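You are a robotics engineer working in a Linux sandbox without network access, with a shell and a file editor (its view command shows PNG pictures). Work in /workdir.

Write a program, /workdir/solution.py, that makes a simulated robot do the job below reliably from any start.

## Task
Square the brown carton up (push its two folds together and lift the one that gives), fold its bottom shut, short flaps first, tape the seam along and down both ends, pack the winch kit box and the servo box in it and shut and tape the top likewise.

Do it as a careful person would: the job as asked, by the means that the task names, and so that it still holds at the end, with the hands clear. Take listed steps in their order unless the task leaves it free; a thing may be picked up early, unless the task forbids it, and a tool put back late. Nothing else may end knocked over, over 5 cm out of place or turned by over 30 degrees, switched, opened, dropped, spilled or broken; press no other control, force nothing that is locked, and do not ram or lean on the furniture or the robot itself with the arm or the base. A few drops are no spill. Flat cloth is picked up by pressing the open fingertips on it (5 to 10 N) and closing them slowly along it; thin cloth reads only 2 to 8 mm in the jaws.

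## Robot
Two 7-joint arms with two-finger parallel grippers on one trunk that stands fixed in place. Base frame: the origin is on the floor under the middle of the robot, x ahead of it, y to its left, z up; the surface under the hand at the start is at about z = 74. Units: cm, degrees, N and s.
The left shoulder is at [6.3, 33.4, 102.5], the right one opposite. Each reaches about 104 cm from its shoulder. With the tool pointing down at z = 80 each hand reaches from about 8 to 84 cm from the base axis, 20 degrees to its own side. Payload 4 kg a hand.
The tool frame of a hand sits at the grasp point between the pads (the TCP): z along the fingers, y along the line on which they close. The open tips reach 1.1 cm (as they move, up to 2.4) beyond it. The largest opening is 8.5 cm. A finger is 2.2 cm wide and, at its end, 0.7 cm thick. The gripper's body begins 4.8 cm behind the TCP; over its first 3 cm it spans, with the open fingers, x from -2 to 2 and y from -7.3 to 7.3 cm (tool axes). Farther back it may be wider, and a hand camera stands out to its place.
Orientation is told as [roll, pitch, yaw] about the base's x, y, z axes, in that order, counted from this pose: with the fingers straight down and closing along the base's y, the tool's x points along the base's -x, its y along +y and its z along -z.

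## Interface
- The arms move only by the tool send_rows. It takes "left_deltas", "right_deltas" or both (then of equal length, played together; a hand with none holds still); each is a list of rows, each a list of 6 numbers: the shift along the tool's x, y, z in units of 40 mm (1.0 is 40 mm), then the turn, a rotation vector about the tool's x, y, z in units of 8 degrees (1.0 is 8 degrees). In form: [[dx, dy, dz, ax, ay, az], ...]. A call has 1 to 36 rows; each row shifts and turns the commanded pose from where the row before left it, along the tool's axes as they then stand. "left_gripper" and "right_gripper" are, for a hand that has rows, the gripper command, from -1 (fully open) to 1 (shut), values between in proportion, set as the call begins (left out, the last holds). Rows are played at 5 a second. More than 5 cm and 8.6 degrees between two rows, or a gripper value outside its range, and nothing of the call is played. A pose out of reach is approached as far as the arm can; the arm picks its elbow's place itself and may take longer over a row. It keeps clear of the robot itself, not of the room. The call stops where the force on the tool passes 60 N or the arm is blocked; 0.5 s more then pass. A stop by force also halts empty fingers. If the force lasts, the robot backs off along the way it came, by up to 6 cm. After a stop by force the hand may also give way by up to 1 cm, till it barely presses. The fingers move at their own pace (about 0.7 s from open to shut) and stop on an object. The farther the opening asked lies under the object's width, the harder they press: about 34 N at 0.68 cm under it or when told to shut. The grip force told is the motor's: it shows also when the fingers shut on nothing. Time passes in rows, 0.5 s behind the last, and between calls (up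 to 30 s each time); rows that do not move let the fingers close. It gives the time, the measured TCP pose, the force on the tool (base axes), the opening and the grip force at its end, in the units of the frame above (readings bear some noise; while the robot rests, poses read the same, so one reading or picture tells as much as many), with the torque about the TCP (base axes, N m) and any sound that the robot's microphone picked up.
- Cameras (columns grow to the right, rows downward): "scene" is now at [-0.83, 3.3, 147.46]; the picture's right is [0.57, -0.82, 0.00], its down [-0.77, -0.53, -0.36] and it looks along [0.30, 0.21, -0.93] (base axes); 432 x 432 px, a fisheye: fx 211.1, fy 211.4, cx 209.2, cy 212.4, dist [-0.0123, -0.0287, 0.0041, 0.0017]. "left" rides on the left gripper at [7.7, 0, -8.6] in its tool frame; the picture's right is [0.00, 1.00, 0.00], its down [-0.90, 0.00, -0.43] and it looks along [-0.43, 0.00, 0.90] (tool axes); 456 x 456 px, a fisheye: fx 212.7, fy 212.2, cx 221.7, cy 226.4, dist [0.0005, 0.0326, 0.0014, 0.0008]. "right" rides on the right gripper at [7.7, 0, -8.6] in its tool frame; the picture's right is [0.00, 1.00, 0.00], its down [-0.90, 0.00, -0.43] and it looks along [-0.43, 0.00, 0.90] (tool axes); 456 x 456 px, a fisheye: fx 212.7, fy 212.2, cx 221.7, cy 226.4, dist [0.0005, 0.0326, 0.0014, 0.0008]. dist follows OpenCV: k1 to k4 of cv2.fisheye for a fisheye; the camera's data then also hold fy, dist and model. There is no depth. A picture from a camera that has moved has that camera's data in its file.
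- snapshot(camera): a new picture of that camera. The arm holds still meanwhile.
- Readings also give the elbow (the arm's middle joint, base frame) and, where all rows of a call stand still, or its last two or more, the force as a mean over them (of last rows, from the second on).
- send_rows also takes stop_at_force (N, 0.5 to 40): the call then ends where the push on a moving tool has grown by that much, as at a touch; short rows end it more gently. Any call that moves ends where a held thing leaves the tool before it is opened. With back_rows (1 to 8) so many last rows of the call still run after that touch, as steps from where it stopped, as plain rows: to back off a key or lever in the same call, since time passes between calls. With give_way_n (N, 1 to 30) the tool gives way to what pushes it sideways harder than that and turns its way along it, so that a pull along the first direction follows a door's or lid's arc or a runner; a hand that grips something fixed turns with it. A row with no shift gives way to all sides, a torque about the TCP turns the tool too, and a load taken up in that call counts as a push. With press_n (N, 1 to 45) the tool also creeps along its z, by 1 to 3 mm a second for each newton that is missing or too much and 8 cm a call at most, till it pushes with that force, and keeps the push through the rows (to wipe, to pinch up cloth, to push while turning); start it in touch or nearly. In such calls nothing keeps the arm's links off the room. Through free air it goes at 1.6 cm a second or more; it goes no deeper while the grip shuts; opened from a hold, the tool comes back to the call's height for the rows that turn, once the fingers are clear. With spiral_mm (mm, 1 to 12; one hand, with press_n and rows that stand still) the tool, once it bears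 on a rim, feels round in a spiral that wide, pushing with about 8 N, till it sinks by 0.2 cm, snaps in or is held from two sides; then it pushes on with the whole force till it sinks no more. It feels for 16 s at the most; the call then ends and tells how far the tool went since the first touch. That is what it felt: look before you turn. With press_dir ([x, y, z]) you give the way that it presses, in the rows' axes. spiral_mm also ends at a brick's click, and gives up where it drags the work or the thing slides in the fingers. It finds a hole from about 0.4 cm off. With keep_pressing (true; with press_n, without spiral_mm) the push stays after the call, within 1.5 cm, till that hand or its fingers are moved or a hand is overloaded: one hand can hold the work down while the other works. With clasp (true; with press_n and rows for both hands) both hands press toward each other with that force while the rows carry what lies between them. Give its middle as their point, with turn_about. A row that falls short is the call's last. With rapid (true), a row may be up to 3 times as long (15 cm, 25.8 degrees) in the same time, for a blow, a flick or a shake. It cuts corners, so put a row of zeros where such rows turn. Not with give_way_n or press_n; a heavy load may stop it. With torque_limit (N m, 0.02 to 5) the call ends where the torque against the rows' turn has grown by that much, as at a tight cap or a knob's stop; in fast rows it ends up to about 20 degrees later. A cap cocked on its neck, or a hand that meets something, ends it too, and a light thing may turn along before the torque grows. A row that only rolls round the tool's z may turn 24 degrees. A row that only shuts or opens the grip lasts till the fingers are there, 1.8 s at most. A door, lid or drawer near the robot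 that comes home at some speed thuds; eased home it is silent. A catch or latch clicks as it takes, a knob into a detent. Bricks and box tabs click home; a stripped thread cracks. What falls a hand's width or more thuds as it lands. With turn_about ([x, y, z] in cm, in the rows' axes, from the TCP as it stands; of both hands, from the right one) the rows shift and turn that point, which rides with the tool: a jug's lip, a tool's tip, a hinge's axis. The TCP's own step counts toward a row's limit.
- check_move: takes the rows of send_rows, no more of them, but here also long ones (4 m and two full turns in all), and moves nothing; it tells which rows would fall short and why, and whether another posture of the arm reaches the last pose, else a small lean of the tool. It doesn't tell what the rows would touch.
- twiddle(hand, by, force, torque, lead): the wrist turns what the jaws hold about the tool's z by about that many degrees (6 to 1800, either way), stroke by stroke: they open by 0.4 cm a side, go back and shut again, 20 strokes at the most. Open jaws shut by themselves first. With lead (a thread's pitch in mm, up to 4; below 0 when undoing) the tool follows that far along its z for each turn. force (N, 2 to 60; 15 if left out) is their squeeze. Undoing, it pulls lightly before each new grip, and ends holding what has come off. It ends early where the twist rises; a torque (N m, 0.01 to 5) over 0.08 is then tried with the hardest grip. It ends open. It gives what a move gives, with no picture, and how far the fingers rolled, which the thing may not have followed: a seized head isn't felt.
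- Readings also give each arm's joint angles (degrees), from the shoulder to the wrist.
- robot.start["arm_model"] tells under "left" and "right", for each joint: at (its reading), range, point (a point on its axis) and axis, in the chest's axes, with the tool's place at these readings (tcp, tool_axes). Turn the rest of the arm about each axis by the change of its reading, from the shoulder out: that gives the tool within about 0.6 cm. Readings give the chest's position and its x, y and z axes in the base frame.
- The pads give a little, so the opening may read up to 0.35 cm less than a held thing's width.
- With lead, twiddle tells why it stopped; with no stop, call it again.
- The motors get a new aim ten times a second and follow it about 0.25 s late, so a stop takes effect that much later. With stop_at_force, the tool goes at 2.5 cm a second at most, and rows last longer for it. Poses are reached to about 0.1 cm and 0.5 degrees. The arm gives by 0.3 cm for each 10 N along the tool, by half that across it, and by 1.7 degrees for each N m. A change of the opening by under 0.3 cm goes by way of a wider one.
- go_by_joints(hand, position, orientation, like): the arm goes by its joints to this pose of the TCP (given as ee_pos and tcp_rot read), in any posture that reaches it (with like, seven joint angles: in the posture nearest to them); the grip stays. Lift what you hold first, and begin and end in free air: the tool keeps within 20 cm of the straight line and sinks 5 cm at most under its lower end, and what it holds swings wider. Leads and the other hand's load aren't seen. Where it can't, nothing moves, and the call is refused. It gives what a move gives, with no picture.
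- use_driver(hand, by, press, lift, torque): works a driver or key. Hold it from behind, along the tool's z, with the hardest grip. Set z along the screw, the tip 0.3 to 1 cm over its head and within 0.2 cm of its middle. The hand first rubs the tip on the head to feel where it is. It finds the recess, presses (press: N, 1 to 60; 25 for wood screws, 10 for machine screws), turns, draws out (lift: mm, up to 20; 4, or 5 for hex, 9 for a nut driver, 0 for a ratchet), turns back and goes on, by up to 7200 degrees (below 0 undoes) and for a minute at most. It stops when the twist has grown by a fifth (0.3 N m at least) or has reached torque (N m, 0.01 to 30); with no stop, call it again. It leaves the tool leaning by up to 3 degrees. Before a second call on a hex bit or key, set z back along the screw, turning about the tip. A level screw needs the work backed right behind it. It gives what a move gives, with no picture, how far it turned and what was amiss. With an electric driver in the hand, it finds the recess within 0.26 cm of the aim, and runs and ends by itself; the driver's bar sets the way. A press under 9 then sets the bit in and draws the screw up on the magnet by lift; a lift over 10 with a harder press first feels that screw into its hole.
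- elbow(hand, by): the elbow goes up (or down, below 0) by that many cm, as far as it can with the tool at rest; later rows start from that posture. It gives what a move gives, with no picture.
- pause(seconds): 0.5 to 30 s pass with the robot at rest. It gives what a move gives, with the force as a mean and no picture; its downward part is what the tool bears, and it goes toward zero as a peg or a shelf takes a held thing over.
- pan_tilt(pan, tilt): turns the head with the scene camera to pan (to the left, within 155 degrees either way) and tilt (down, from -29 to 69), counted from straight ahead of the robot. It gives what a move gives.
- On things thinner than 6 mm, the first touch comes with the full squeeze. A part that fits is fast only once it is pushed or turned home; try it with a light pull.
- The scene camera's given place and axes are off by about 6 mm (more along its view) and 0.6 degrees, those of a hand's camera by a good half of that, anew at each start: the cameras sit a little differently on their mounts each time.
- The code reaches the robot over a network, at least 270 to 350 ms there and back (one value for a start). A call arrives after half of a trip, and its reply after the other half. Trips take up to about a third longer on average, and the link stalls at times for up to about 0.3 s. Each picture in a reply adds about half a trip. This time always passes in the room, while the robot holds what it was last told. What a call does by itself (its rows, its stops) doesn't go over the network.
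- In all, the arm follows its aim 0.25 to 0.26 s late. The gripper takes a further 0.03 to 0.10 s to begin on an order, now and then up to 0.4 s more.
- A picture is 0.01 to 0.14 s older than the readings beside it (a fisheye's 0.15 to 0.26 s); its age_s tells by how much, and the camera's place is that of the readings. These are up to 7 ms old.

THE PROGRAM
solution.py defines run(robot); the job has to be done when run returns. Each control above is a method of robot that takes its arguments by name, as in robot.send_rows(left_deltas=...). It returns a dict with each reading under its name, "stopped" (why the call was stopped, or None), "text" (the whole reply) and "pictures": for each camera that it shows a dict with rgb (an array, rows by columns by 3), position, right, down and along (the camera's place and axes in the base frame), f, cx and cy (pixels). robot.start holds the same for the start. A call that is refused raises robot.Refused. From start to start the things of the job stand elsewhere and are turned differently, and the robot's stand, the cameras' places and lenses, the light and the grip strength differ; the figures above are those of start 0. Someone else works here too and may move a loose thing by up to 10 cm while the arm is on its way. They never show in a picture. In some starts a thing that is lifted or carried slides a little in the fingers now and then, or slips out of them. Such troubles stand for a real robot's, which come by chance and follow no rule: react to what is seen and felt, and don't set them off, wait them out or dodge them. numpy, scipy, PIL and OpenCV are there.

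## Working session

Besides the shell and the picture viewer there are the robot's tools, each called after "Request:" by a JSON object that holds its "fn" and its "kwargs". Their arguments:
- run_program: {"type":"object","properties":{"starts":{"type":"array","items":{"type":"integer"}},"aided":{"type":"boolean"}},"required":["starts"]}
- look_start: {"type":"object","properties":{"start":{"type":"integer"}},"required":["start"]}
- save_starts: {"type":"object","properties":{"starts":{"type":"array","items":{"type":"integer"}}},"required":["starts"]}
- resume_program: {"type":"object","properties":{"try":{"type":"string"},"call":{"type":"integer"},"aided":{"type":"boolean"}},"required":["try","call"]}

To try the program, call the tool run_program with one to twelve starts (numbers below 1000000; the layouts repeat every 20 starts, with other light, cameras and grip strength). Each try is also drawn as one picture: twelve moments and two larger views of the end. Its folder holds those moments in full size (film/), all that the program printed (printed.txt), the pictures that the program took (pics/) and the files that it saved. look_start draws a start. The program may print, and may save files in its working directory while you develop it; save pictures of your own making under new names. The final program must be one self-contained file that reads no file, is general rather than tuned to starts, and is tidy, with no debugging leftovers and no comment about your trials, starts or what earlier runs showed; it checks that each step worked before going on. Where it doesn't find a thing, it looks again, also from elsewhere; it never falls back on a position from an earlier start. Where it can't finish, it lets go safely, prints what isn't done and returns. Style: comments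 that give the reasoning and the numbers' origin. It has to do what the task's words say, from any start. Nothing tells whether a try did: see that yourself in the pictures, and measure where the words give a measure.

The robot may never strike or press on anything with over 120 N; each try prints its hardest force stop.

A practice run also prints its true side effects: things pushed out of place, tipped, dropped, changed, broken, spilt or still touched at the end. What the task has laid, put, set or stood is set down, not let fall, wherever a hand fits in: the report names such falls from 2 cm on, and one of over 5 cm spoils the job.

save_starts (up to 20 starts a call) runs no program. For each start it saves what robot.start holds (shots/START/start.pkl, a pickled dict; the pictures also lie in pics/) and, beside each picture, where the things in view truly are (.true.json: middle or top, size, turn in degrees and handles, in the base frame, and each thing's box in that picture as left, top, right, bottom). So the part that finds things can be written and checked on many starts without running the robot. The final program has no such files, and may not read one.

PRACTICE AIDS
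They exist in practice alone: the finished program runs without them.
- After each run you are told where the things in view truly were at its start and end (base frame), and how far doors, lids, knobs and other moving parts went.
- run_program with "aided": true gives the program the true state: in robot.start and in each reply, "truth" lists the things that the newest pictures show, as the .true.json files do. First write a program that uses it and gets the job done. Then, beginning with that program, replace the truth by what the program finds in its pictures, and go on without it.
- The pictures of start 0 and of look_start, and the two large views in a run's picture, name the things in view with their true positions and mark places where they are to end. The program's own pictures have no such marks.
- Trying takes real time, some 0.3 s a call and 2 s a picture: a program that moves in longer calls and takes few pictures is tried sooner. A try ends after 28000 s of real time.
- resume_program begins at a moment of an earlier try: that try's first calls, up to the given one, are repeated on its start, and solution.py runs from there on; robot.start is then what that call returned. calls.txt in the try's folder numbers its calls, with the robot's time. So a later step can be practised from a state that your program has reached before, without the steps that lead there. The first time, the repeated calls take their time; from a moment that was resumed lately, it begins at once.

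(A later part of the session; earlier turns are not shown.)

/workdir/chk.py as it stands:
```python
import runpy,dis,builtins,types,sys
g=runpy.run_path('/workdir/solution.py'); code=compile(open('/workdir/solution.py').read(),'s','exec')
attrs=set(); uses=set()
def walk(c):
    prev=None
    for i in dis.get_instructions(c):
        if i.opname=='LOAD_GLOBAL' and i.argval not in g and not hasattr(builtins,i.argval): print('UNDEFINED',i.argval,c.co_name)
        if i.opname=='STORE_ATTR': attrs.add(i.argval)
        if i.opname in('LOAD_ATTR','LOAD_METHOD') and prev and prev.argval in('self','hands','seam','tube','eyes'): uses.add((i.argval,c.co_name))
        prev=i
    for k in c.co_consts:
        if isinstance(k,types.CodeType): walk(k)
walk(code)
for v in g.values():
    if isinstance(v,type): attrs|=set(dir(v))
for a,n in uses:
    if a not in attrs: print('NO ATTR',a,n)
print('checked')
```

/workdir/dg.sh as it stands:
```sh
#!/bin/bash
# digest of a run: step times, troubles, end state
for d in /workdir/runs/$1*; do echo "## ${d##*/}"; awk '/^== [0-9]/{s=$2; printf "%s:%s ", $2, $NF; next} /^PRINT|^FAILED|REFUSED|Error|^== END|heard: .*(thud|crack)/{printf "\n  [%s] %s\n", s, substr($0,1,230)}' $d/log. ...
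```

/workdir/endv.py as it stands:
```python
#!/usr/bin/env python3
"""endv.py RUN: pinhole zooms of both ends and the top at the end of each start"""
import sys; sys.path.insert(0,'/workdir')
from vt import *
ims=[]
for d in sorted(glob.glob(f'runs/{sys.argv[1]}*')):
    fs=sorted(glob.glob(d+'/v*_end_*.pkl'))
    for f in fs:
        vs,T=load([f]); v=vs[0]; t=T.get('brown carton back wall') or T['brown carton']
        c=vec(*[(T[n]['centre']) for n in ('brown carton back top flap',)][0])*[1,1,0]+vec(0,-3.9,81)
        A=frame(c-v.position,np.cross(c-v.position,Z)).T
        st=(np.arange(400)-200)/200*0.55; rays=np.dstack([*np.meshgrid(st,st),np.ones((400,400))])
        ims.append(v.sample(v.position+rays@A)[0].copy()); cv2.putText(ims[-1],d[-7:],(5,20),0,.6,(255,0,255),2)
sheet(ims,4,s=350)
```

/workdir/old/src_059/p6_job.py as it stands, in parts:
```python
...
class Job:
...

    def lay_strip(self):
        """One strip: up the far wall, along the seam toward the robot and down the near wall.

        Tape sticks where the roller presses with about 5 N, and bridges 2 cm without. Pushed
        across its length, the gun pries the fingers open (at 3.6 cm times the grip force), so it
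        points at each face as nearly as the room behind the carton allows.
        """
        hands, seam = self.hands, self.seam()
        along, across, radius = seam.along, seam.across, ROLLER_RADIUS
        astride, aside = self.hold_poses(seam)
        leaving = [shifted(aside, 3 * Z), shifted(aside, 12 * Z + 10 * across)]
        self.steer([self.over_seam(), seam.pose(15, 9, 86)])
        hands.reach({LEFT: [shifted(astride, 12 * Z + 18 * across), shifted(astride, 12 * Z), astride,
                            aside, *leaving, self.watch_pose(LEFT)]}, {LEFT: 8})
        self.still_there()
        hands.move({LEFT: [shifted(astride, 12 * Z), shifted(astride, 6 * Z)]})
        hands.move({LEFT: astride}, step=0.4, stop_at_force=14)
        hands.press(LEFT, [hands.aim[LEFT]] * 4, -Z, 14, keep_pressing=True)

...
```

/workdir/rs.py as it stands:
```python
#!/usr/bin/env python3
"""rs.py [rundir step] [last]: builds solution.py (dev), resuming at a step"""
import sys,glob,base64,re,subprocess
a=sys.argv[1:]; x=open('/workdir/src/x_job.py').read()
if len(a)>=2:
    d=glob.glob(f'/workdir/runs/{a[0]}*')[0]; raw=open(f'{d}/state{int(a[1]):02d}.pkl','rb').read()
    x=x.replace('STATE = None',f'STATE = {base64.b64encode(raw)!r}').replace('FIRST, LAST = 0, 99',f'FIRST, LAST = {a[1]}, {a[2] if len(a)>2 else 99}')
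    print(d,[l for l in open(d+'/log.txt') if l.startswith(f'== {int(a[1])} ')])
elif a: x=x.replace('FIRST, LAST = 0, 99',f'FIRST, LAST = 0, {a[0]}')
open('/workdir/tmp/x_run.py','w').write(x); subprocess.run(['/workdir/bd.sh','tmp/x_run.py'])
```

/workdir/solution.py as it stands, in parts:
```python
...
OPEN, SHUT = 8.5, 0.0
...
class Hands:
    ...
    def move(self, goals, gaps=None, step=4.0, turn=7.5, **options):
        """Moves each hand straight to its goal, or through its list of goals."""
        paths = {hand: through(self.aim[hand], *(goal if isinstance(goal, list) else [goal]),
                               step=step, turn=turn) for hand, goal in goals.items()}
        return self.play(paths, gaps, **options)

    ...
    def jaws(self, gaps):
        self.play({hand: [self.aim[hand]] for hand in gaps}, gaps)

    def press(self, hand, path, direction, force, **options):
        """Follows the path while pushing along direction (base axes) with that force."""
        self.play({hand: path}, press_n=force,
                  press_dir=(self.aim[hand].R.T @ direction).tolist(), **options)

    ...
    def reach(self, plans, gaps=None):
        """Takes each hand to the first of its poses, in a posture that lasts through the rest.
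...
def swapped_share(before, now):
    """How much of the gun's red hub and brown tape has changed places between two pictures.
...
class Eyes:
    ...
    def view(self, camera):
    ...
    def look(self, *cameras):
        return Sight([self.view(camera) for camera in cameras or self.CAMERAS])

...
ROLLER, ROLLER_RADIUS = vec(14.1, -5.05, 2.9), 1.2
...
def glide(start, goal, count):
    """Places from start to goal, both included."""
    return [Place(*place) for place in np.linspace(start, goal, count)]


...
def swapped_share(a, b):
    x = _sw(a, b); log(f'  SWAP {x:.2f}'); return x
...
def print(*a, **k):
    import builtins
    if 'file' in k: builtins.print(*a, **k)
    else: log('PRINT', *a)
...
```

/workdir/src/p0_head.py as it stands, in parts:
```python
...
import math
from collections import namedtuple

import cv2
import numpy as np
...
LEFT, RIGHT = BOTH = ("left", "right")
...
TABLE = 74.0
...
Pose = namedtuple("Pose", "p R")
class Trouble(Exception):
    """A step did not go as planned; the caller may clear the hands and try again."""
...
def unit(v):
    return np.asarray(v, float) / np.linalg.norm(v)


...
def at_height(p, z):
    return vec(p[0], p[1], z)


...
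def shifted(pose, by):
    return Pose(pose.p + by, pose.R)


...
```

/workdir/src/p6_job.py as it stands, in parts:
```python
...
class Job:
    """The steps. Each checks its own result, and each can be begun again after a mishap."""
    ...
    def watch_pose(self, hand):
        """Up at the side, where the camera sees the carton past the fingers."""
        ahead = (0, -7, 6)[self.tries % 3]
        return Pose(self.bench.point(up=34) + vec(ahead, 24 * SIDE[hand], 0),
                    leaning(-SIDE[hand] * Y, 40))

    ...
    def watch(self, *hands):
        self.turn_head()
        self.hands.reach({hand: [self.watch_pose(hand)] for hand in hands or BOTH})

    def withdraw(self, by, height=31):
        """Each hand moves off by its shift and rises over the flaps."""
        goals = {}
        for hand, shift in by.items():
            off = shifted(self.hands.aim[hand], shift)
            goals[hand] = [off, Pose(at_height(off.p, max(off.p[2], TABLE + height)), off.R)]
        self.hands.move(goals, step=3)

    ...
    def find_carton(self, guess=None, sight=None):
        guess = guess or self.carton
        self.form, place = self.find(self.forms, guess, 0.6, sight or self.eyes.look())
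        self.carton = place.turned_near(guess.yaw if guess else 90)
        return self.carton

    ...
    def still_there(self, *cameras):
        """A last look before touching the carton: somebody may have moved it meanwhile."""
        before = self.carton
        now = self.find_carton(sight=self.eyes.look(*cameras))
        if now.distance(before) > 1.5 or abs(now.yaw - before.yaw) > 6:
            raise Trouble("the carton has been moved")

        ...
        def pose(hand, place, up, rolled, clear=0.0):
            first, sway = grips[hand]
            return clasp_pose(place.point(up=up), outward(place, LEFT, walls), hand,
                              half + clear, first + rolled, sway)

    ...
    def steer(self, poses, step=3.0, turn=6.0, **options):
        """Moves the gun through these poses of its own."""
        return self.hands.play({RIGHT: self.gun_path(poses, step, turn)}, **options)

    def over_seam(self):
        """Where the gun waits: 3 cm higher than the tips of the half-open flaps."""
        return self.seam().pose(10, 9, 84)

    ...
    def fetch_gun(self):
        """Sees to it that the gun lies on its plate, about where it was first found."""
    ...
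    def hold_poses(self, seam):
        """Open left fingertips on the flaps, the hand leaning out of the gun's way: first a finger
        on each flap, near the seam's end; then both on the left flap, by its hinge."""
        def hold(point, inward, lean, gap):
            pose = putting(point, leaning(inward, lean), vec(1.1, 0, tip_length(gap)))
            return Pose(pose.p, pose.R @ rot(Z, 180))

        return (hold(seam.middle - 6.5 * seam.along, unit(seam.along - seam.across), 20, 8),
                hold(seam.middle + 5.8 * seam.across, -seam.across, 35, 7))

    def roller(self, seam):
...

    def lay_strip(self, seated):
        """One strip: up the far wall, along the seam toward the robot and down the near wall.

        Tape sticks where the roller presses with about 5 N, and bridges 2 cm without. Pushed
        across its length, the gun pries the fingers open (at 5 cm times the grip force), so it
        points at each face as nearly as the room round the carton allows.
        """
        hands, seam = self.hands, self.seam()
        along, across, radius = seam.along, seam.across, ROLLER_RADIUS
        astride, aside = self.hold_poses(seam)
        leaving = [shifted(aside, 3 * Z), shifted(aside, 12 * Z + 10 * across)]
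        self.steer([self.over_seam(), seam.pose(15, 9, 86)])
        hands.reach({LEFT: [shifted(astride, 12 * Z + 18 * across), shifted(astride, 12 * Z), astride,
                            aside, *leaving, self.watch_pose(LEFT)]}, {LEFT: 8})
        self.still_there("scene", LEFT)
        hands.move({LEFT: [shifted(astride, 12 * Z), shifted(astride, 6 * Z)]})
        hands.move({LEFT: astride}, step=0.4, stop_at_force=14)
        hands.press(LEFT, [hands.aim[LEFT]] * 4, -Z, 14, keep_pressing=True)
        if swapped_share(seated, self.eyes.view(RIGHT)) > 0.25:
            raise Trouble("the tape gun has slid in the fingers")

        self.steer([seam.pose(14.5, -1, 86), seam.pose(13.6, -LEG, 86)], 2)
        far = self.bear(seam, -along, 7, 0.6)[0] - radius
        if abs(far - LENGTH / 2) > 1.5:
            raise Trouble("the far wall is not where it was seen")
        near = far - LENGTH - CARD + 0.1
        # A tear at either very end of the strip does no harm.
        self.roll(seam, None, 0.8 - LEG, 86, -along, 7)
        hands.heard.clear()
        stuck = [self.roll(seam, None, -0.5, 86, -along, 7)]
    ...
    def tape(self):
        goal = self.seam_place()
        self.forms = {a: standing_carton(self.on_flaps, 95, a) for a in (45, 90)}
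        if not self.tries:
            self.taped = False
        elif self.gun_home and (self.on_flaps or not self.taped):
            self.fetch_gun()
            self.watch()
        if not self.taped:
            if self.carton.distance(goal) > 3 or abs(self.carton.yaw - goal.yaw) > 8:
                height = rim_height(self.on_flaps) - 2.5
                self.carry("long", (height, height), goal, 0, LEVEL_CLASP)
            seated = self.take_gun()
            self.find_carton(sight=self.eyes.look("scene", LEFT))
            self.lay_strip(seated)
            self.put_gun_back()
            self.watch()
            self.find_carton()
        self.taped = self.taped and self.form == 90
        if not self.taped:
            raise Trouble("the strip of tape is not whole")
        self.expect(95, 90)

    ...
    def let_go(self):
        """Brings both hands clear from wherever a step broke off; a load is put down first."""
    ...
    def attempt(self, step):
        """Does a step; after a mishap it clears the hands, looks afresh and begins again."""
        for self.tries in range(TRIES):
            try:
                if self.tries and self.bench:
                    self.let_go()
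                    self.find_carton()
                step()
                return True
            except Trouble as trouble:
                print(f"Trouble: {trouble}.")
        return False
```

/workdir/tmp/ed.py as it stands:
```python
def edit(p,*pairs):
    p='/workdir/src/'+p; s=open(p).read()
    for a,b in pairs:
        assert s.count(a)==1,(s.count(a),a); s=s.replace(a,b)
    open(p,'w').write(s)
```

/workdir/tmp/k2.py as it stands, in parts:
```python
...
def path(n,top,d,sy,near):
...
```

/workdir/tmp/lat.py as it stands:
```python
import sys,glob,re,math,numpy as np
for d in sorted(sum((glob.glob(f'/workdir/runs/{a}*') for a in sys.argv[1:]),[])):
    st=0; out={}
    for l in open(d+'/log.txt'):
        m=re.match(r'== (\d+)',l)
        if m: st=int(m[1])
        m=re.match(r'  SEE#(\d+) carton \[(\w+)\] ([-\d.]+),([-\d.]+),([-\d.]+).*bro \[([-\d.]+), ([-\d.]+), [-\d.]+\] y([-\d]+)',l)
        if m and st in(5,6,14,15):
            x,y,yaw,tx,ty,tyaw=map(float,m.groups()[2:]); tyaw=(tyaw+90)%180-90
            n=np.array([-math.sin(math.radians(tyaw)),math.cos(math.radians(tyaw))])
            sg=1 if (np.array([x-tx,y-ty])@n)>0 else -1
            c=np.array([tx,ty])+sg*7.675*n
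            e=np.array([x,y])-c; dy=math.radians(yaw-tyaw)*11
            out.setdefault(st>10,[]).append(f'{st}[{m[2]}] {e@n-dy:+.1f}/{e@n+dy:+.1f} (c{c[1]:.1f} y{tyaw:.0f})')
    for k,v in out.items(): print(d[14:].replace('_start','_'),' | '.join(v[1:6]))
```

```bash
cd /workdir && cat > /tmp/e.py <<'E'
import sys; sys.path.insert(0,'tmp')
from ed import edit
edit('p6_job.py',
('''        self.still_there("scene", LEFT)
        hands.move({LEFT: [shifted(astride, 12 * Z), shifted(astride, 6 * Z)]})
        hands.move({LEFT: astride}, step=0.4, stop_at_force=14)
        hands.press(LEFT, [hands.aim[LEFT]] * 4, -Z, 14, keep_pressing=True)
        if swapped_share(seated, self.eyes.view(RIGHT)) > 0.25:
            raise Trouble("the tape gun has slid in the fingers")

''','''        seen = self.carton
        self.still_there("scene", LEFT)
        # The roller has to stay within 1 cm of the seam: the mean of two looks errs less.
        self.carton = glide(seen, self.carton, 3)[1]
        astride = self.hold_poses(self.seam())[0]
        hands.move({LEFT: [shifted(astride, 12 * Z), shifted(astride, 6 * Z)]})
        hands.move({LEFT: astride}, step=0.4, stop_at_force=14)
        hands.press(LEFT, [hands.aim[LEFT]] * 4, -Z, 14, keep_pressing=True)

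@@LAY@@
'''),
('''    def lay_strip(self, seated):
        """One strip: up the far wall, along the seam toward the robot and down the near wall.

        Tape sticks where the roller presses with about 5 N, and bridges 2 cm without. Pushed
        across its length, the gun pries the fingers open (at 5 cm times the grip force), so it
        points at each face as nearly as the room round the carton allows.
        """
        hands, seam = self.hands, self.seam()
        along, across, radius = seam.along, seam.across, ROLLER_RADIUS
        astride, aside = self.hold_poses(seam)
        leaving = [shifted(aside, 3 * Z), shifted(aside, 12 * Z + 10 * across)]
        self.steer([self.over_seam(), seam.pose(15, 9, 86)])
        hands.reach({LEFT: [shifted(astride, 12 * Z + 18 * across), shifted(astride, 12 * Z), astride,
                            aside, *leaving, self.watch_pose(LEFT)]}, {LEFT: 8})
''','''    def hold_flaps(self):
        """With the gun waiting behind the carton, the left hand presses both long flaps down."""
        hands, seam = self.hands, self.seam()
        astride, aside, *leaving = self.hold_poses(seam)
        self.steer([self.over_seam(), seam.pose(15, 9, 86)])
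        hands.reach({LEFT: [shifted(astride, 12 * Z + 18 * seam.across), shifted(astride, 12 * Z),
                            astride, aside, *leaving, self.watch_pose(LEFT)]}, {LEFT: 8})
'''),
('''@@LAY@@
''','''    def lay_strip(self):
        """One strip: up the far wall, along the seam toward the robot and down the near wall.

        Tape sticks where the roller presses with about 5 N, and bridges 2 cm without. Pushed
        across its length, the gun pries the fingers open (at 5 cm times the grip force), so it
        points at each face as nearly as the room round the carton allows.
        """
        hands, seam = self.hands, self.seam()
        along, across, radius = seam.along, seam.across, ROLLER_RADIUS
        _, aside, *leaving = self.hold_poses(seam)
'''),
('''        on each flap, near the seam's end; then both on the left flap, by its hinge."""
''','''        on each flap, near the seam's end; then both on the left flap, by its hinge; then away."""
'''),
('''        return (hold(seam.middle - 6.5 * seam.along, unit(seam.along - seam.across), 20, 8),
                hold(seam.middle + 5.8 * seam.across, -seam.across, 35, 7))
''','''        aside = hold(seam.middle + 5.8 * seam.across, -seam.across, 35, 7)
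        return [hold(seam.middle - 6.5 * seam.along, unit(seam.along - seam.across), 20, 8),
                aside, shifted(aside, 3 * Z), shifted(aside, 12 * Z + 10 * seam.across)]
'''),
('''            self.find_carton(sight=self.eyes.look("scene", LEFT))
            self.lay_strip(seated)
''','''            self.hold_flaps()
            if swapped_share(seated, self.eyes.view(RIGHT)) > 0.25:
                raise Trouble("the tape gun has slid in the fingers")
            self.lay_strip()
'''),
('''            self.fetch_gun()
            self.watch()
''','''            self.fetch_gun()
            self.watch()
            self.find_carton()
'''),
('''                print(f"Trouble: {trouble}.")
        return False
''','''                print(f"Trouble: {trouble}.")
        return False

    def give_up(self):
        """Leaves the hands empty and clear; what cannot be put back is set down where it is."""
        hands = self.hands
        with suppress(Trouble):
            return self.let_go()
        for hand in sorted(hands.loaded):
            with suppress(Trouble):
                hands.move({hand: Pose(at_height(hands.aim[hand].p, TABLE + 3), hands.aim[hand].R)},
                           step=0.5, stop_at_force=5)
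                hands.loaded.discard(hand)
                hands.jaws({hand: OPEN})
        with suppress(Trouble):
            self.withdraw({hand: 3 * Z for hand in BOTH})
'''))
edit('p0_head.py',('from collections import namedtuple\n','from collections import namedtuple\nfrom contextlib import suppress\n'))
E
python3 /tmp/e.py && cat > src/z_run.py <<'E'


def run(robot):
    job = Job(robot)
    steps = job.steps()
    for done, (_, step) in enumerate(steps):
        if not job.attempt(step):
            job.give_up()
            print("Not done: " + "; ".join(name for name, _ in steps[done:]) + ".")
            return
    print("Done: the carton is packed and taped.")
E
cat > fin.sh <<'E'
#!/bin/bash
cd /workdir; cat src/p[0-9]*.py src/z_run.py | grep -v '#DEV' > solution.py && python3 chk.py; wc -l solution.py
E
chmod +x fin.sh; ./rs.py; grep -n "def hold_poses" -A75 src/p6_job.py | head -120
```

```text
checked
678:    def hold_poses(self, seam):
679-        """Open left fingertips on the flaps, the hand leaning out of the gun's way: first a finger
680-        on each flap, near the seam's end; then both on the left flap, by its hinge; then away."""
681-        def hold(point, inward, lean, gap):
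682-            pose = putting(point, leaning(inward, lean), vec(1.1, 0, tip_length(gap)))
683-            return Pose(pose.p, pose.R @ rot(Z, 180))
684-
685-        aside = hold(seam.middle + 5.8 * seam.across, -seam.across, 35, 7)
686-        return [hold(seam.middle - 6.5 * seam.along, unit(seam.along - seam.across), 20, 8),
687-                aside, shifted(aside, 3 * Z), shifted(aside, 12 * Z + 10 * seam.across)]
688-
689-    def roller(self, seam):
690-        return seam.where(held_gun(self.hands.pose(RIGHT)))
691-
692-    def bear(self, seam, push, force, give):
693-        """Brings the roller to bear on a face that gives by so much; tells where it touched.
694-
695-        The push builds up by only 1 mm a second for each newton missing, and rolling off too
696-        early would tear the tape.
697-        """
698-        hands = self.hands
699-        if not hands.shift({RIGHT: 3.5 * push}, step=0.25, stop_at_force=2.5):
700-            raise Trouble("the roller did not meet the carton")
701-        touch = self.roller(seam)
702-        hands.press(RIGHT, [shifted(hands.aim[RIGHT], give * push)] * 14, push, force)
703-        return touch
704-
705-    def roll(self, seam, s, up, slope, push, force, step=0.4):
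706-        """Rolls to s or up, whichever is given, pressing the roller on along push.
707-
708-        Tells whether the tape was heard to rip off its roll, which it does every 2.3 cm.
709-        """
710-        hands, now, before = self.hands, self.roller(seam), self.hands.count("rip")
711-        goal = seam.pose(now[0] if s is None else s, now[1] if up is None else up, slope)
712-        hands.press(RIGHT, self.gun_path([goal], step, 3), push, force)
713-        if (held_gun(hands.pose(RIGHT)).p - goal.p) @ push > 2.5 or hands.gap(RIGHT) > HANDLE + 0.8:
714-            raise Trouble("the roller has left its way")
715-        return hands.count("rip") > before
716-
717-    def hold_flaps(self):
718-        """With the gun waiting behind the carton, the left hand presses both long flaps down."""
719-        hands, seam = self.hands, self.seam()
720-        astride, aside, *leaving = self.hold_poses(seam)
721-        self.steer([self.over_seam(), seam.pose(15, 9, 86)])
722-        hands.reach({LEFT: [shifted(astride, 12 * Z + 18 * seam.across), shifted(astride, 12 * Z),
723-                            astride, aside, *leaving, self.watch_pose(LEFT)]}, {LEFT: 8})
724-        seen = self.carton
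725-        self.still_there("scene", LEFT)
726-        # The roller has to stay within 1 cm of the seam: the mean of two looks errs less.
727-        self.carton = glide(seen, self.carton, 3)[1]
728-        astride = self.hold_poses(self.seam())[0]
729-        hands.move({LEFT: [shifted(astride, 12 * Z), shifted(astride, 6 * Z)]})
730-        hands.move({LEFT: astride}, step=0.4, stop_at_force=14)
731-        hands.press(LEFT, [hands.aim[LEFT]] * 4, -Z, 14, keep_pressing=True)
732-
733-    def lay_strip(self):
734-        """One strip: up the far wall, along the seam toward the robot and down the near wall.
735-
736-        Tape sticks where the roller presses with about 5 N, and bridges 2 cm without. Pushed
737-        across its length, the gun pries the fingers open (at 5 cm times the grip force), so it
738-        points at each face as nearly as the room round the carton allows.
739-        """
740-        hands, seam = self.hands, self.seam()
741-        along, across, radius = seam.along, seam.across, ROLLER_RADIUS
742-        _, aside, *leaving = self.hold_poses(seam)
743-        self.steer([seam.pose(14.5, -1, 86), seam.pose(13.6, -LEG, 86)], 2)
744-        far = self.bear(seam, -along, 7, 0.6)[0] - radius
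745-        if abs(far - LENGTH / 2) > 1.5:
746-            raise Trouble("the far wall is not where it was seen")
747-        near = far - LENGTH - CARD + 0.1
748-        # A tear at either very end of the strip does no harm.
749-        self.roll(seam, None, 0.8 - LEG, 86, -along, 7)
750-        hands.heard.clear()
751-        stuck = [self.roll(seam, None, -0.5, 86, -along, 7)]
752-        hands.shift({RIGHT: 2.8 * Z}, step=0.5)
753-        hands.at_rest(RIGHT)
```

Request:
{"fn": "run_program", "kwargs": {"starts": [41,42,43,45], "aided": true}}

```text
start 41: the program ran to its end; ended at 899 s after 370 calls; force stops 0; side effects: none; picture: runs/071_start41/film.png
truly, at the start (base frame, cm): brown carton middle [47.6, 2.1, 74.2], turned -105.0 degrees; winch kit box middle [38.6, 22.6, 76.2], turned 123.0 degrees; brown carton inside top [43.3, 3.3, 81.8], turned -105.0 degrees; servo box middle [59.7, 21.8, 75.8], turned 121.0 degrees; brown carton back wall middle [43.6, -12.4, 75.1], turned to 178.0 degrees (shut 90.0, open 0.0); teal club t-shirt middle [80.1, 33.1, 77.8]; brown carton back top flap middle [52.2, -14.7, 75.1], turned to 0.0 degrees (shut 90.0, open 0.0); brown carton back bottom flap middle [35.1, -10.0, 75.1], turned to 0.0 degrees (shut 90.0, open 0.0); brown carton left wall middle [48.6, 5.5, 74.8], turned to 2.0 degrees (shut 90.0, open 0.0); brown carton front top flap middle [56.2, -0.3, 74.2], turned to 0.0 degrees (shut 90.0, open 0.0); brown carton front bottom flap middle [39.1, 4.4, 74.2], turned to 0.0 degrees (shut 90.0, open 0.0); brown carton left bottom flap middle [40.4, 7.7, 74.8], turned to 0.0 degrees (shut 90.0, open 0.0); brown carton left top flap middle [56.7, 3.2, 74.8], turned to 0.0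 degrees (shut 90.0, open 0.0); carton leaflet middle [79.4, -15.1, 87.3], turned -93.0 degrees
truly, at the end (base frame, cm): brown carton middle [46.2, -21.8, 79.2], turned -175.0 degrees; brown carton front top flap middle [45.9, -18.0, 84.3], turned to 90.3 degrees (shut 90.0, open 0.0); brown carton back top flap middle [44.9, -10.3, 84.3], turned to 90.5 degrees (shut 90.0, open 0.0); red tape gun middle [48.6, -43.3, 76.9], turned 23.0 degrees; brown carton back wall middle [44.6, -6.5, 79.2], turned to 91.1 degrees (shut 90.0, open 0.0); brown carton right top flap middle [38.0, -14.8, 83.7], turned to 93.1 degrees (shut 90.0, open 0.0); brown carton right wall middle [34.2, -15.1, 79.2], turned to 88.9 degrees (shut 90.0, open 0.0)
truly, parts that move: brown carton back wall turns from 90 (shut) to 0 (open) degrees: 178 at the start, 45 to 178 on the way, 91.1 at the end; brown carton back top flap turns from 90 (shut) to 0 (open) degrees: 0 at the start, -7 to 90.5 on the way, 90.5 at the end; brown carton back bottom flap turns from 90 (shut) to 0 (open) degrees: 0 at the start, -1.5 to 90.5 on the way, 90.2 at the end; brown carton left wall turns from 90 (shut) to 0 (open) degrees: 2 at the start, 2 to 135 on the way, 88.9 at the end; brown carton front top flap turns from 90 (shut) to 0 (open) degrees: 0 at the start, -6.9 to 90.4 on the way, 90.3 at the end; brown carton front bottom flap turns from 90 (shut) to 0 (open) degrees: 0 at the start, -1.5 to 90.5 on the way, 90.1 at the end; brown carton left bottom flap turns from 90 (shut) to 0 (open) degrees: 0 at the start, 0 to 170.1 on the way, 89.7 at the end; brown carton left top flap turns from 90 (shut) to 0 (open) degrees: 0 at the start, 0 to 168.4 on the way, 92.7 at the end

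start 42: the program ran to its end; ended at 877 s after 369 calls; force stops 0; side effects: none; picture: runs/071_start42/film.png
truly, at the start (base frame, cm): winch kit box middle [59.0, 20.4, 76.2], turned 9.0 degrees; brown carton inside top [45.3, -8.1, 81.8], turned -98.0 degrees; servo box middle [64.3, 9.2, 75.8], turned -25.0 degrees; brown carton back wall middle [47.7, -23.6, 75.1], turned to 178.0 degrees (shut 90.0, open 0.0); brown carton back top flap middle [56.6, -24.8, 75.1], turned to 0.0 degrees (shut 90.0, open 0.0); brown carton back bottom flap middle [38.9, -22.4, 75.1], turned to 0.0 degrees (shut 90.0, open 0.0); brown carton front top flap middle [58.5, -9.9, 74.2], turned to 0.0 degrees (shut 90.0, open 0.0); brown carton left wall middle [50.2, -5.3, 74.8], turned to 2.0 degrees (shut 90.0, open 0.0); brown carton front bottom flap middle [40.9, -7.6, 74.2], turned to 0.0 degrees (shut 90.0, open 0.0); brown carton left top flap middle [58.6, -6.4, 74.8], turned to 0.0 degrees (shut 90.0, open 0.0); brown carton left bottom flap middle [41.8, -4.1, 74.8], turned to 0.0 degrees (shut 90.0, open 0.0); red tape gun middle [53.1, -48.4, 76.9], turned 10.0 degrees; carton leaflet middle [88.2, -25.4, 87.3], turned -91.0 degrees
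truly, at the end (base frame, cm): brown carton middle [46.7, -22.0, 79.2], turned -174.0 degrees; brown carton front top flap middle [46.3, -18.2, 84.3], turned to 90.3 degrees (shut 90.0, open 0.0); brown carton back top flap middle [45.2, -10.5, 84.3], turned to 90.4 degrees (shut 90.0, open 0.0); brown carton back wall middle [44.8, -6.7, 79.2], turned to 91.7 degrees (shut 90.0, open 0.0); brown carton right top flap middle [38.4, -15.0, 83.7], turned to 93.1 degrees (shut 90.0, open 0.0); red tape gun middle [53.0, -48.6, 76.9], turned 10.0 degrees; brown carton right wall middle [34.6, -15.4, 79.2], turned to 88.3 degrees (shut 90.0, open 0.0)
truly, parts that move: brown carton back wall turns from 90 (shut) to 0 (open) degrees: 178 at the start, 45 to 178 on the way, 91.7 at the end; brown carton back top flap turns from 90 (shut) to 0 (open) degrees: 0 at the start, -6.1 to 90.5 on the way, 90.4 at the end; brown carton back bottom flap turns from 90 (shut) to 0 (open) degrees: 0 at the start, 0 to 90.4 on the way, 90.1 at the end; brown carton front top flap turns from 90 (shut) to 0 (open) degrees: 0 at the start, -6.3 to 90.5 on the way, 90.3 at the end; brown carton left wall turns from 90 (shut) to 0 (open) degrees: 2 at the start, 2 to 135 on the way, 88.4 at the end; brown carton front bottom flap turns from 90 (shut) to 0 (open) degrees: 0 at the start, -0.1 to 90.5 on the way, 90 at the end; brown carton left top flap turns from 90 (shut) to 0 (open) degrees: 0 at the start, 0 to 172 on the way, 94 at the end; brown carton left bottom flap turns from 90 (shut) to 0 (open) degrees: 0 at the start, 0 to 172 on the way, 93.1 at the end

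start 43: the program ran to its end; ended at 931 s after 390 calls; force stops 0; side effects: none; picture: runs/071_start43/film.png
truly, at the start (base frame, cm): winch kit box middle [44.1, 13.4, 76.2], turned 13.0 degrees; brown carton inside top [46.4, -20.6, 81.8], turned -94.0 degrees; servo box middle [63.0, 11.5, 75.8], turned -165.0 degrees; brown carton left wall middle [51.1, -17.4, 74.8], turned to 2.0 degrees (shut 90.0, open 0.0); brown carton back wall middle [49.7, -35.9, 75.1], turned to 178.0 degrees (shut 90.0, open 0.0); brown carton front bottom flap middle [42.0, -20.2, 74.2], turned to 0.0 degrees (shut 90.0, open 0.0); brown carton left bottom flap middle [42.7, -16.7, 74.8], turned to 0.0 degrees (shut 90.0, open 0.0); brown carton back bottom flap middle [40.8, -35.2, 75.1], turned to 0.0 degrees (shut 90.0, open 0.0); brown carton front top flap middle [59.7, -21.6, 74.2], turned to 0.0 degrees (shut 90.0, open 0.0); brown carton left top flap middle [59.6, -18.1, 74.8], turned to 0.0 degrees (shut 90.0, open 0.0); brown carton back top flap middle [58.5, -36.5, 75.1], turned to 0.0 degrees (shut 90.0, open 0.0); red tape gun middle [54.0, -55.6, 76.9], turned 20.0 degrees; carton leaflet middle [88.2, -30.8, 87.3], turned -105.0 degrees
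truly, at the end (base frame, cm): brown carton middle [47.0, -21.5, 79.2], turned -175.0 degrees; brown carton back top flap middle [45.5, -10.1, 84.3], turned to 90.4 degrees (shut 90.0, open 0.0); brown carton front top flap middle [46.6, -17.7, 84.3], turned to 90.0 degrees (shut 90.0, open 0.0); brown carton back wall middle [45.2, -6.3, 79.2], turned to 91.4 degrees (shut 90.0, open 0.0); brown carton right top flap middle [38.7, -14.5, 83.8], turned to 92.1 degrees (shut 90.0, open 0.0); red tape gun middle [54.3, -55.4, 76.9], turned 21.0 degrees; brown carton right wall middle [34.9, -15.0, 79.2], turned to 88.6 degrees (shut 90.0, open 0.0)
truly, parts that move: brown carton left wall turns from 90 (shut) to 0 (open) degrees: 2 at the start, 2 to 135 on the way, 88.6 at the end; brown carton back wall turns from 90 (shut) to 0 (open) degrees: 178 at the start, 45 to 178 on the way, 91.4 at the end; brown carton front bottom flap turns from 90 (shut) to 0 (open) degrees: 0 at the start, 0 to 90.5 on the way, 90.1 at the end; brown carton left bottom flap turns from 90 (shut) to 0 (open) degrees: 0 at the start, 0 to 172 on the way, 90.7 at the end; brown carton back bottom flap turns from 90 (shut) to 0 (open) degrees: 0 at the start, 0 to 90.4 on the way, 90.2 at the end; brown carton front top flap turns from 90 (shut) to 0 (open) degrees: 0 at the start, -7.8 to 90.1 on the way, 90 at the end; brown carton left top flap turns from 90 (shut) to 0 (open) degrees: 0 at the start, 0 to 168.6 on the way, 92 at the end; brown carton back top flap turns from 90 (shut) to 0 (open) degrees: 0 at the start, -7.7 to 90.4 on the way, 90.4 at the end

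start 45: the program ran to its end; ended at 992 s after 444 calls; force stops 0; side effects: none; picture: runs/071_start45/film.png
truly, at the start (base frame, cm): brown carton middle [44.7, 0.0, 74.2], turned -77.0 degrees; winch kit box middle [33.9, 19.9, 76.2], turned 39.0 degrees; brown carton inside top [40.3, -1.0, 81.8], turned -77.0 degrees; servo box middle [47.8, 33.0, 75.8], turned -143.0 degrees; brown carton back top flap middle [56.8, -12.6, 75.1], turned to 0.0 degrees (shut 90.0, open 0.0); brown carton back wall middle [48.1, -14.6, 75.1], turned to 178.0 degrees (shut 90.0, open 0.0); brown carton front top flap middle [53.3, 2.0, 74.2], turned to 0.0 degrees (shut 90.0, open 0.0); brown carton back bottom flap middle [39.5, -16.7, 75.1], turned to 0.0 degrees (shut 90.0, open 0.0); carton leaflet middle [77.2, -11.8, 87.3], turned -83.0 degrees; brown carton left top flap middle [52.1, 5.3, 74.8], turned to 0.0 degrees (shut 90.0, open 0.0); brown carton left wall middle [43.9, 3.4, 74.8], turned to 2.0 degrees (shut 90.0, open 0.0); brown carton front bottom flap middle [36.0, -2.1, 74.2], turned to 0.0 degrees (shut 90.0, open 0.0); brown carton left bottom flap middle [35.6, 1.4, 74.8], turned to 0.0 degrees (shut 90.0, open 0.0); red tape gun middle [43.3, -35.1, 76.9], turned 14.0 degrees; teal club t-shirt middle [75.1, 33.1, 77.8]
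truly, at the end (base frame, cm): brown carton middle [43.1, -19.0, 79.2], turned -174.0 degrees; brown carton front top flap middle [42.7, -15.2, 84.3], turned to 90.3 degrees (shut 90.0, open 0.0); brown carton back top flap middle [41.6, -7.5, 84.3], turned to 90.4 degrees (shut 90.0, open 0.0); red tape gun middle [43.5, -38.0, 76.9], turned 3.0 degrees; brown carton back wall middle [41.2, -3.7, 79.2], turned to 91.1 degrees (shut 90.0, open 0.0); brown carton right top flap middle [34.8, -12.0, 83.7], turned to 92.6 degrees (shut 90.0, open 0.0); brown carton right wall middle [31.0, -12.5, 79.2], turned to 88.9 degrees (shut 90.0, open 0.0)
truly, parts that move: brown carton back top flap turns from 90 (shut) to 0 (open) degrees: 0 at the start, -7.6 to 90.5 on the way, 90.4 at the end; brown carton back wall turns from 90 (shut) to 0 (open) degrees: 178 at the start, 45 to 178 on the way, 91.1 at the end; brown carton front top flap turns from 90 (shut) to 0 (open) degrees: 0 at the start, -7.5 to 90.5 on the way, 90.3 at the end; brown carton back bottom flap turns from 90 (shut) to 0 (open) degrees: 0 at the start, 0 to 90.5 on the way, 90.2 at the end; brown carton left top flap turns from 90 (shut) to 0 (open) degrees: 0 at the start, 0 to 169.6 on the way, 92.7 at the end; brown carton left wall turns from 90 (shut) to 0 (open) degrees: 2 at the start, 2 to 135 on the way, 88.9 at the end; brown carton front bottom flap turns from 90 (shut) to 0 (open) degrees: 0 at the start, 0 to 90.4 on the way, 90 at the end; brown carton left bottom flap turns from 90 (shut) to 0 (open) degrees: 0 at the start, 0 to 168 on the way, 89.7 at the end
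```

```bash
cd /workdir && ./dg.sh 071 | cut -c1-260; python3 tmp/lat.py 071; grep -c snap runs/071*/log.txt; ./endv.py 071
```

```text
## 071_start41
0:0 1:27 2:125 3:170 4:205 5:232 6:252 7:414 8:465 9:486 10:544 11:595 12:622 13:656 14:683 15:704 
  [15] == END 872 backB=90 backT=90 backW=91 frontB=90 frontT=90 leftB=90 leftT=93 leftW=89 rightB=91 rightT=93 rightW=89 | bro [46.2, -21.8, 79.2] y-175 t90 | red [48.6, -43.3, 76.9] y23 t0 | win [45.1, -13.5, 76.6] y94 t0 | ser [45.5
## 071_start42
0:0 1:28 2:123 3:171 4:203 5:230 6:250 7:413 8:452 9:470 10:521 11:574 12:602 13:636 14:663 15:684 
  [15] == END 850 backB=90 backT=90 backW=92 frontB=90 frontT=90 leftB=93 leftT=94 leftW=88 rightB=90 rightT=93 rightW=88 | bro [46.7, -22.0, 79.2] y-174 t90 | red [53.0, -48.6, 76.9] y10 t0 | win [45.5, -14.4, 76.5] y93 t0 | ser [45.4
## 071_start43
0:0 1:28 2:158 3:206 4:241 5:268 6:290 7:456 8:496 9:516 10:571 11:624 12:653 13:686 14:715 15:736 
  [15] == END 905 backB=90 backT=90 backW=91 frontB=90 frontT=90 leftB=91 leftT=92 leftW=89 rightB=90 rightT=92 rightW=89 | bro [47.0, -21.5, 79.2] y-175 t90 | red [54.3, -55.4, 76.9] y21 t0 | win [45.6, -14.0, 76.6] y94 t0 | ser [45.7
## 071_start45
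0:0 1:17 
  [1] PRINT Trouble: a finger came down on the carton.
  [1] PRINT Trouble: the carton sprang back to 0 degrees.
2:273 3:316 4:342 5:367 6:387 7:547 8:586 9:605 10:657 11:702 12:728 13:763 14:790 15:809 
  [15] == END 965 backB=90 backT=90 backW=91 frontB=90 frontT=90 leftB=90 leftT=93 leftW=89 rightB=90 rightT=93 rightW=89 | bro [43.1, -19.0, 79.2] y-174 t90 | red [43.5, -38.0, 76.9] y3 t0 | win [42.4, -11.5, 76.5] y95 t0 | ser [42.4,
071_41 5[45] +0.5/+0.1 (c-13.6 y6) | 6[90] -0.2/-0.6 (c-13.6 y6) | 6[90] +0.1/+0.2 (c-13.6 y6)
071_41 14[45] -0.1/+0.2 (c-14.2 y5) | 15[90] -0.1/-0.5 (c-14.2 y5) | 15[90] -0.2/+0.3 (c-14.2 y5)
071_42 5[45] +0.2/-0.4 (c-13.8 y4) | 6[90] -0.3/-0.1 (c-13.8 y4) | 6[90] +0.1/-0.3 (c-13.9 y5)
071_42 14[45] -0.2/+0.0 (c-14.3 y5) | 15[90] -0.0/+0.0 (c-14.3 y5) | 15[90] -0.1/-0.1 (c-14.4 y6)
071_43 5[45] +0.5/-0.2 (c-13.0 y6) | 6[90] -0.3/-0.6 (c-13.0 y6) | 6[90] +0.4/-0.1 (c-13.2 y6)
071_43 14[45] -0.0/+0.3 (c-13.9 y5) | 15[90] -0.5/-0.1 (c-13.9 y5) | 15[90] -0.0/+0.2 (c-13.9 y5)
071_45 5[45] +0.1/-0.3 (c-11.1 y5) | 6[90] +0.1/-0.4 (c-11.1 y5) | 6[90] +0.1/-0.3 (c-11.3 y5)
071_45 14[45] -0.0/-0.3 (c-11.3 y6) | 15[90] +0.0/-0.1 (c-11.3 y6) | 15[90] -0.1/+0.0 (c-11.4 y6)
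runs/071_start41/log.txt:3
runs/071_start42/log.txt:3
runs/071_start43/log.txt:2
runs/071_start45/log.txt:3
```

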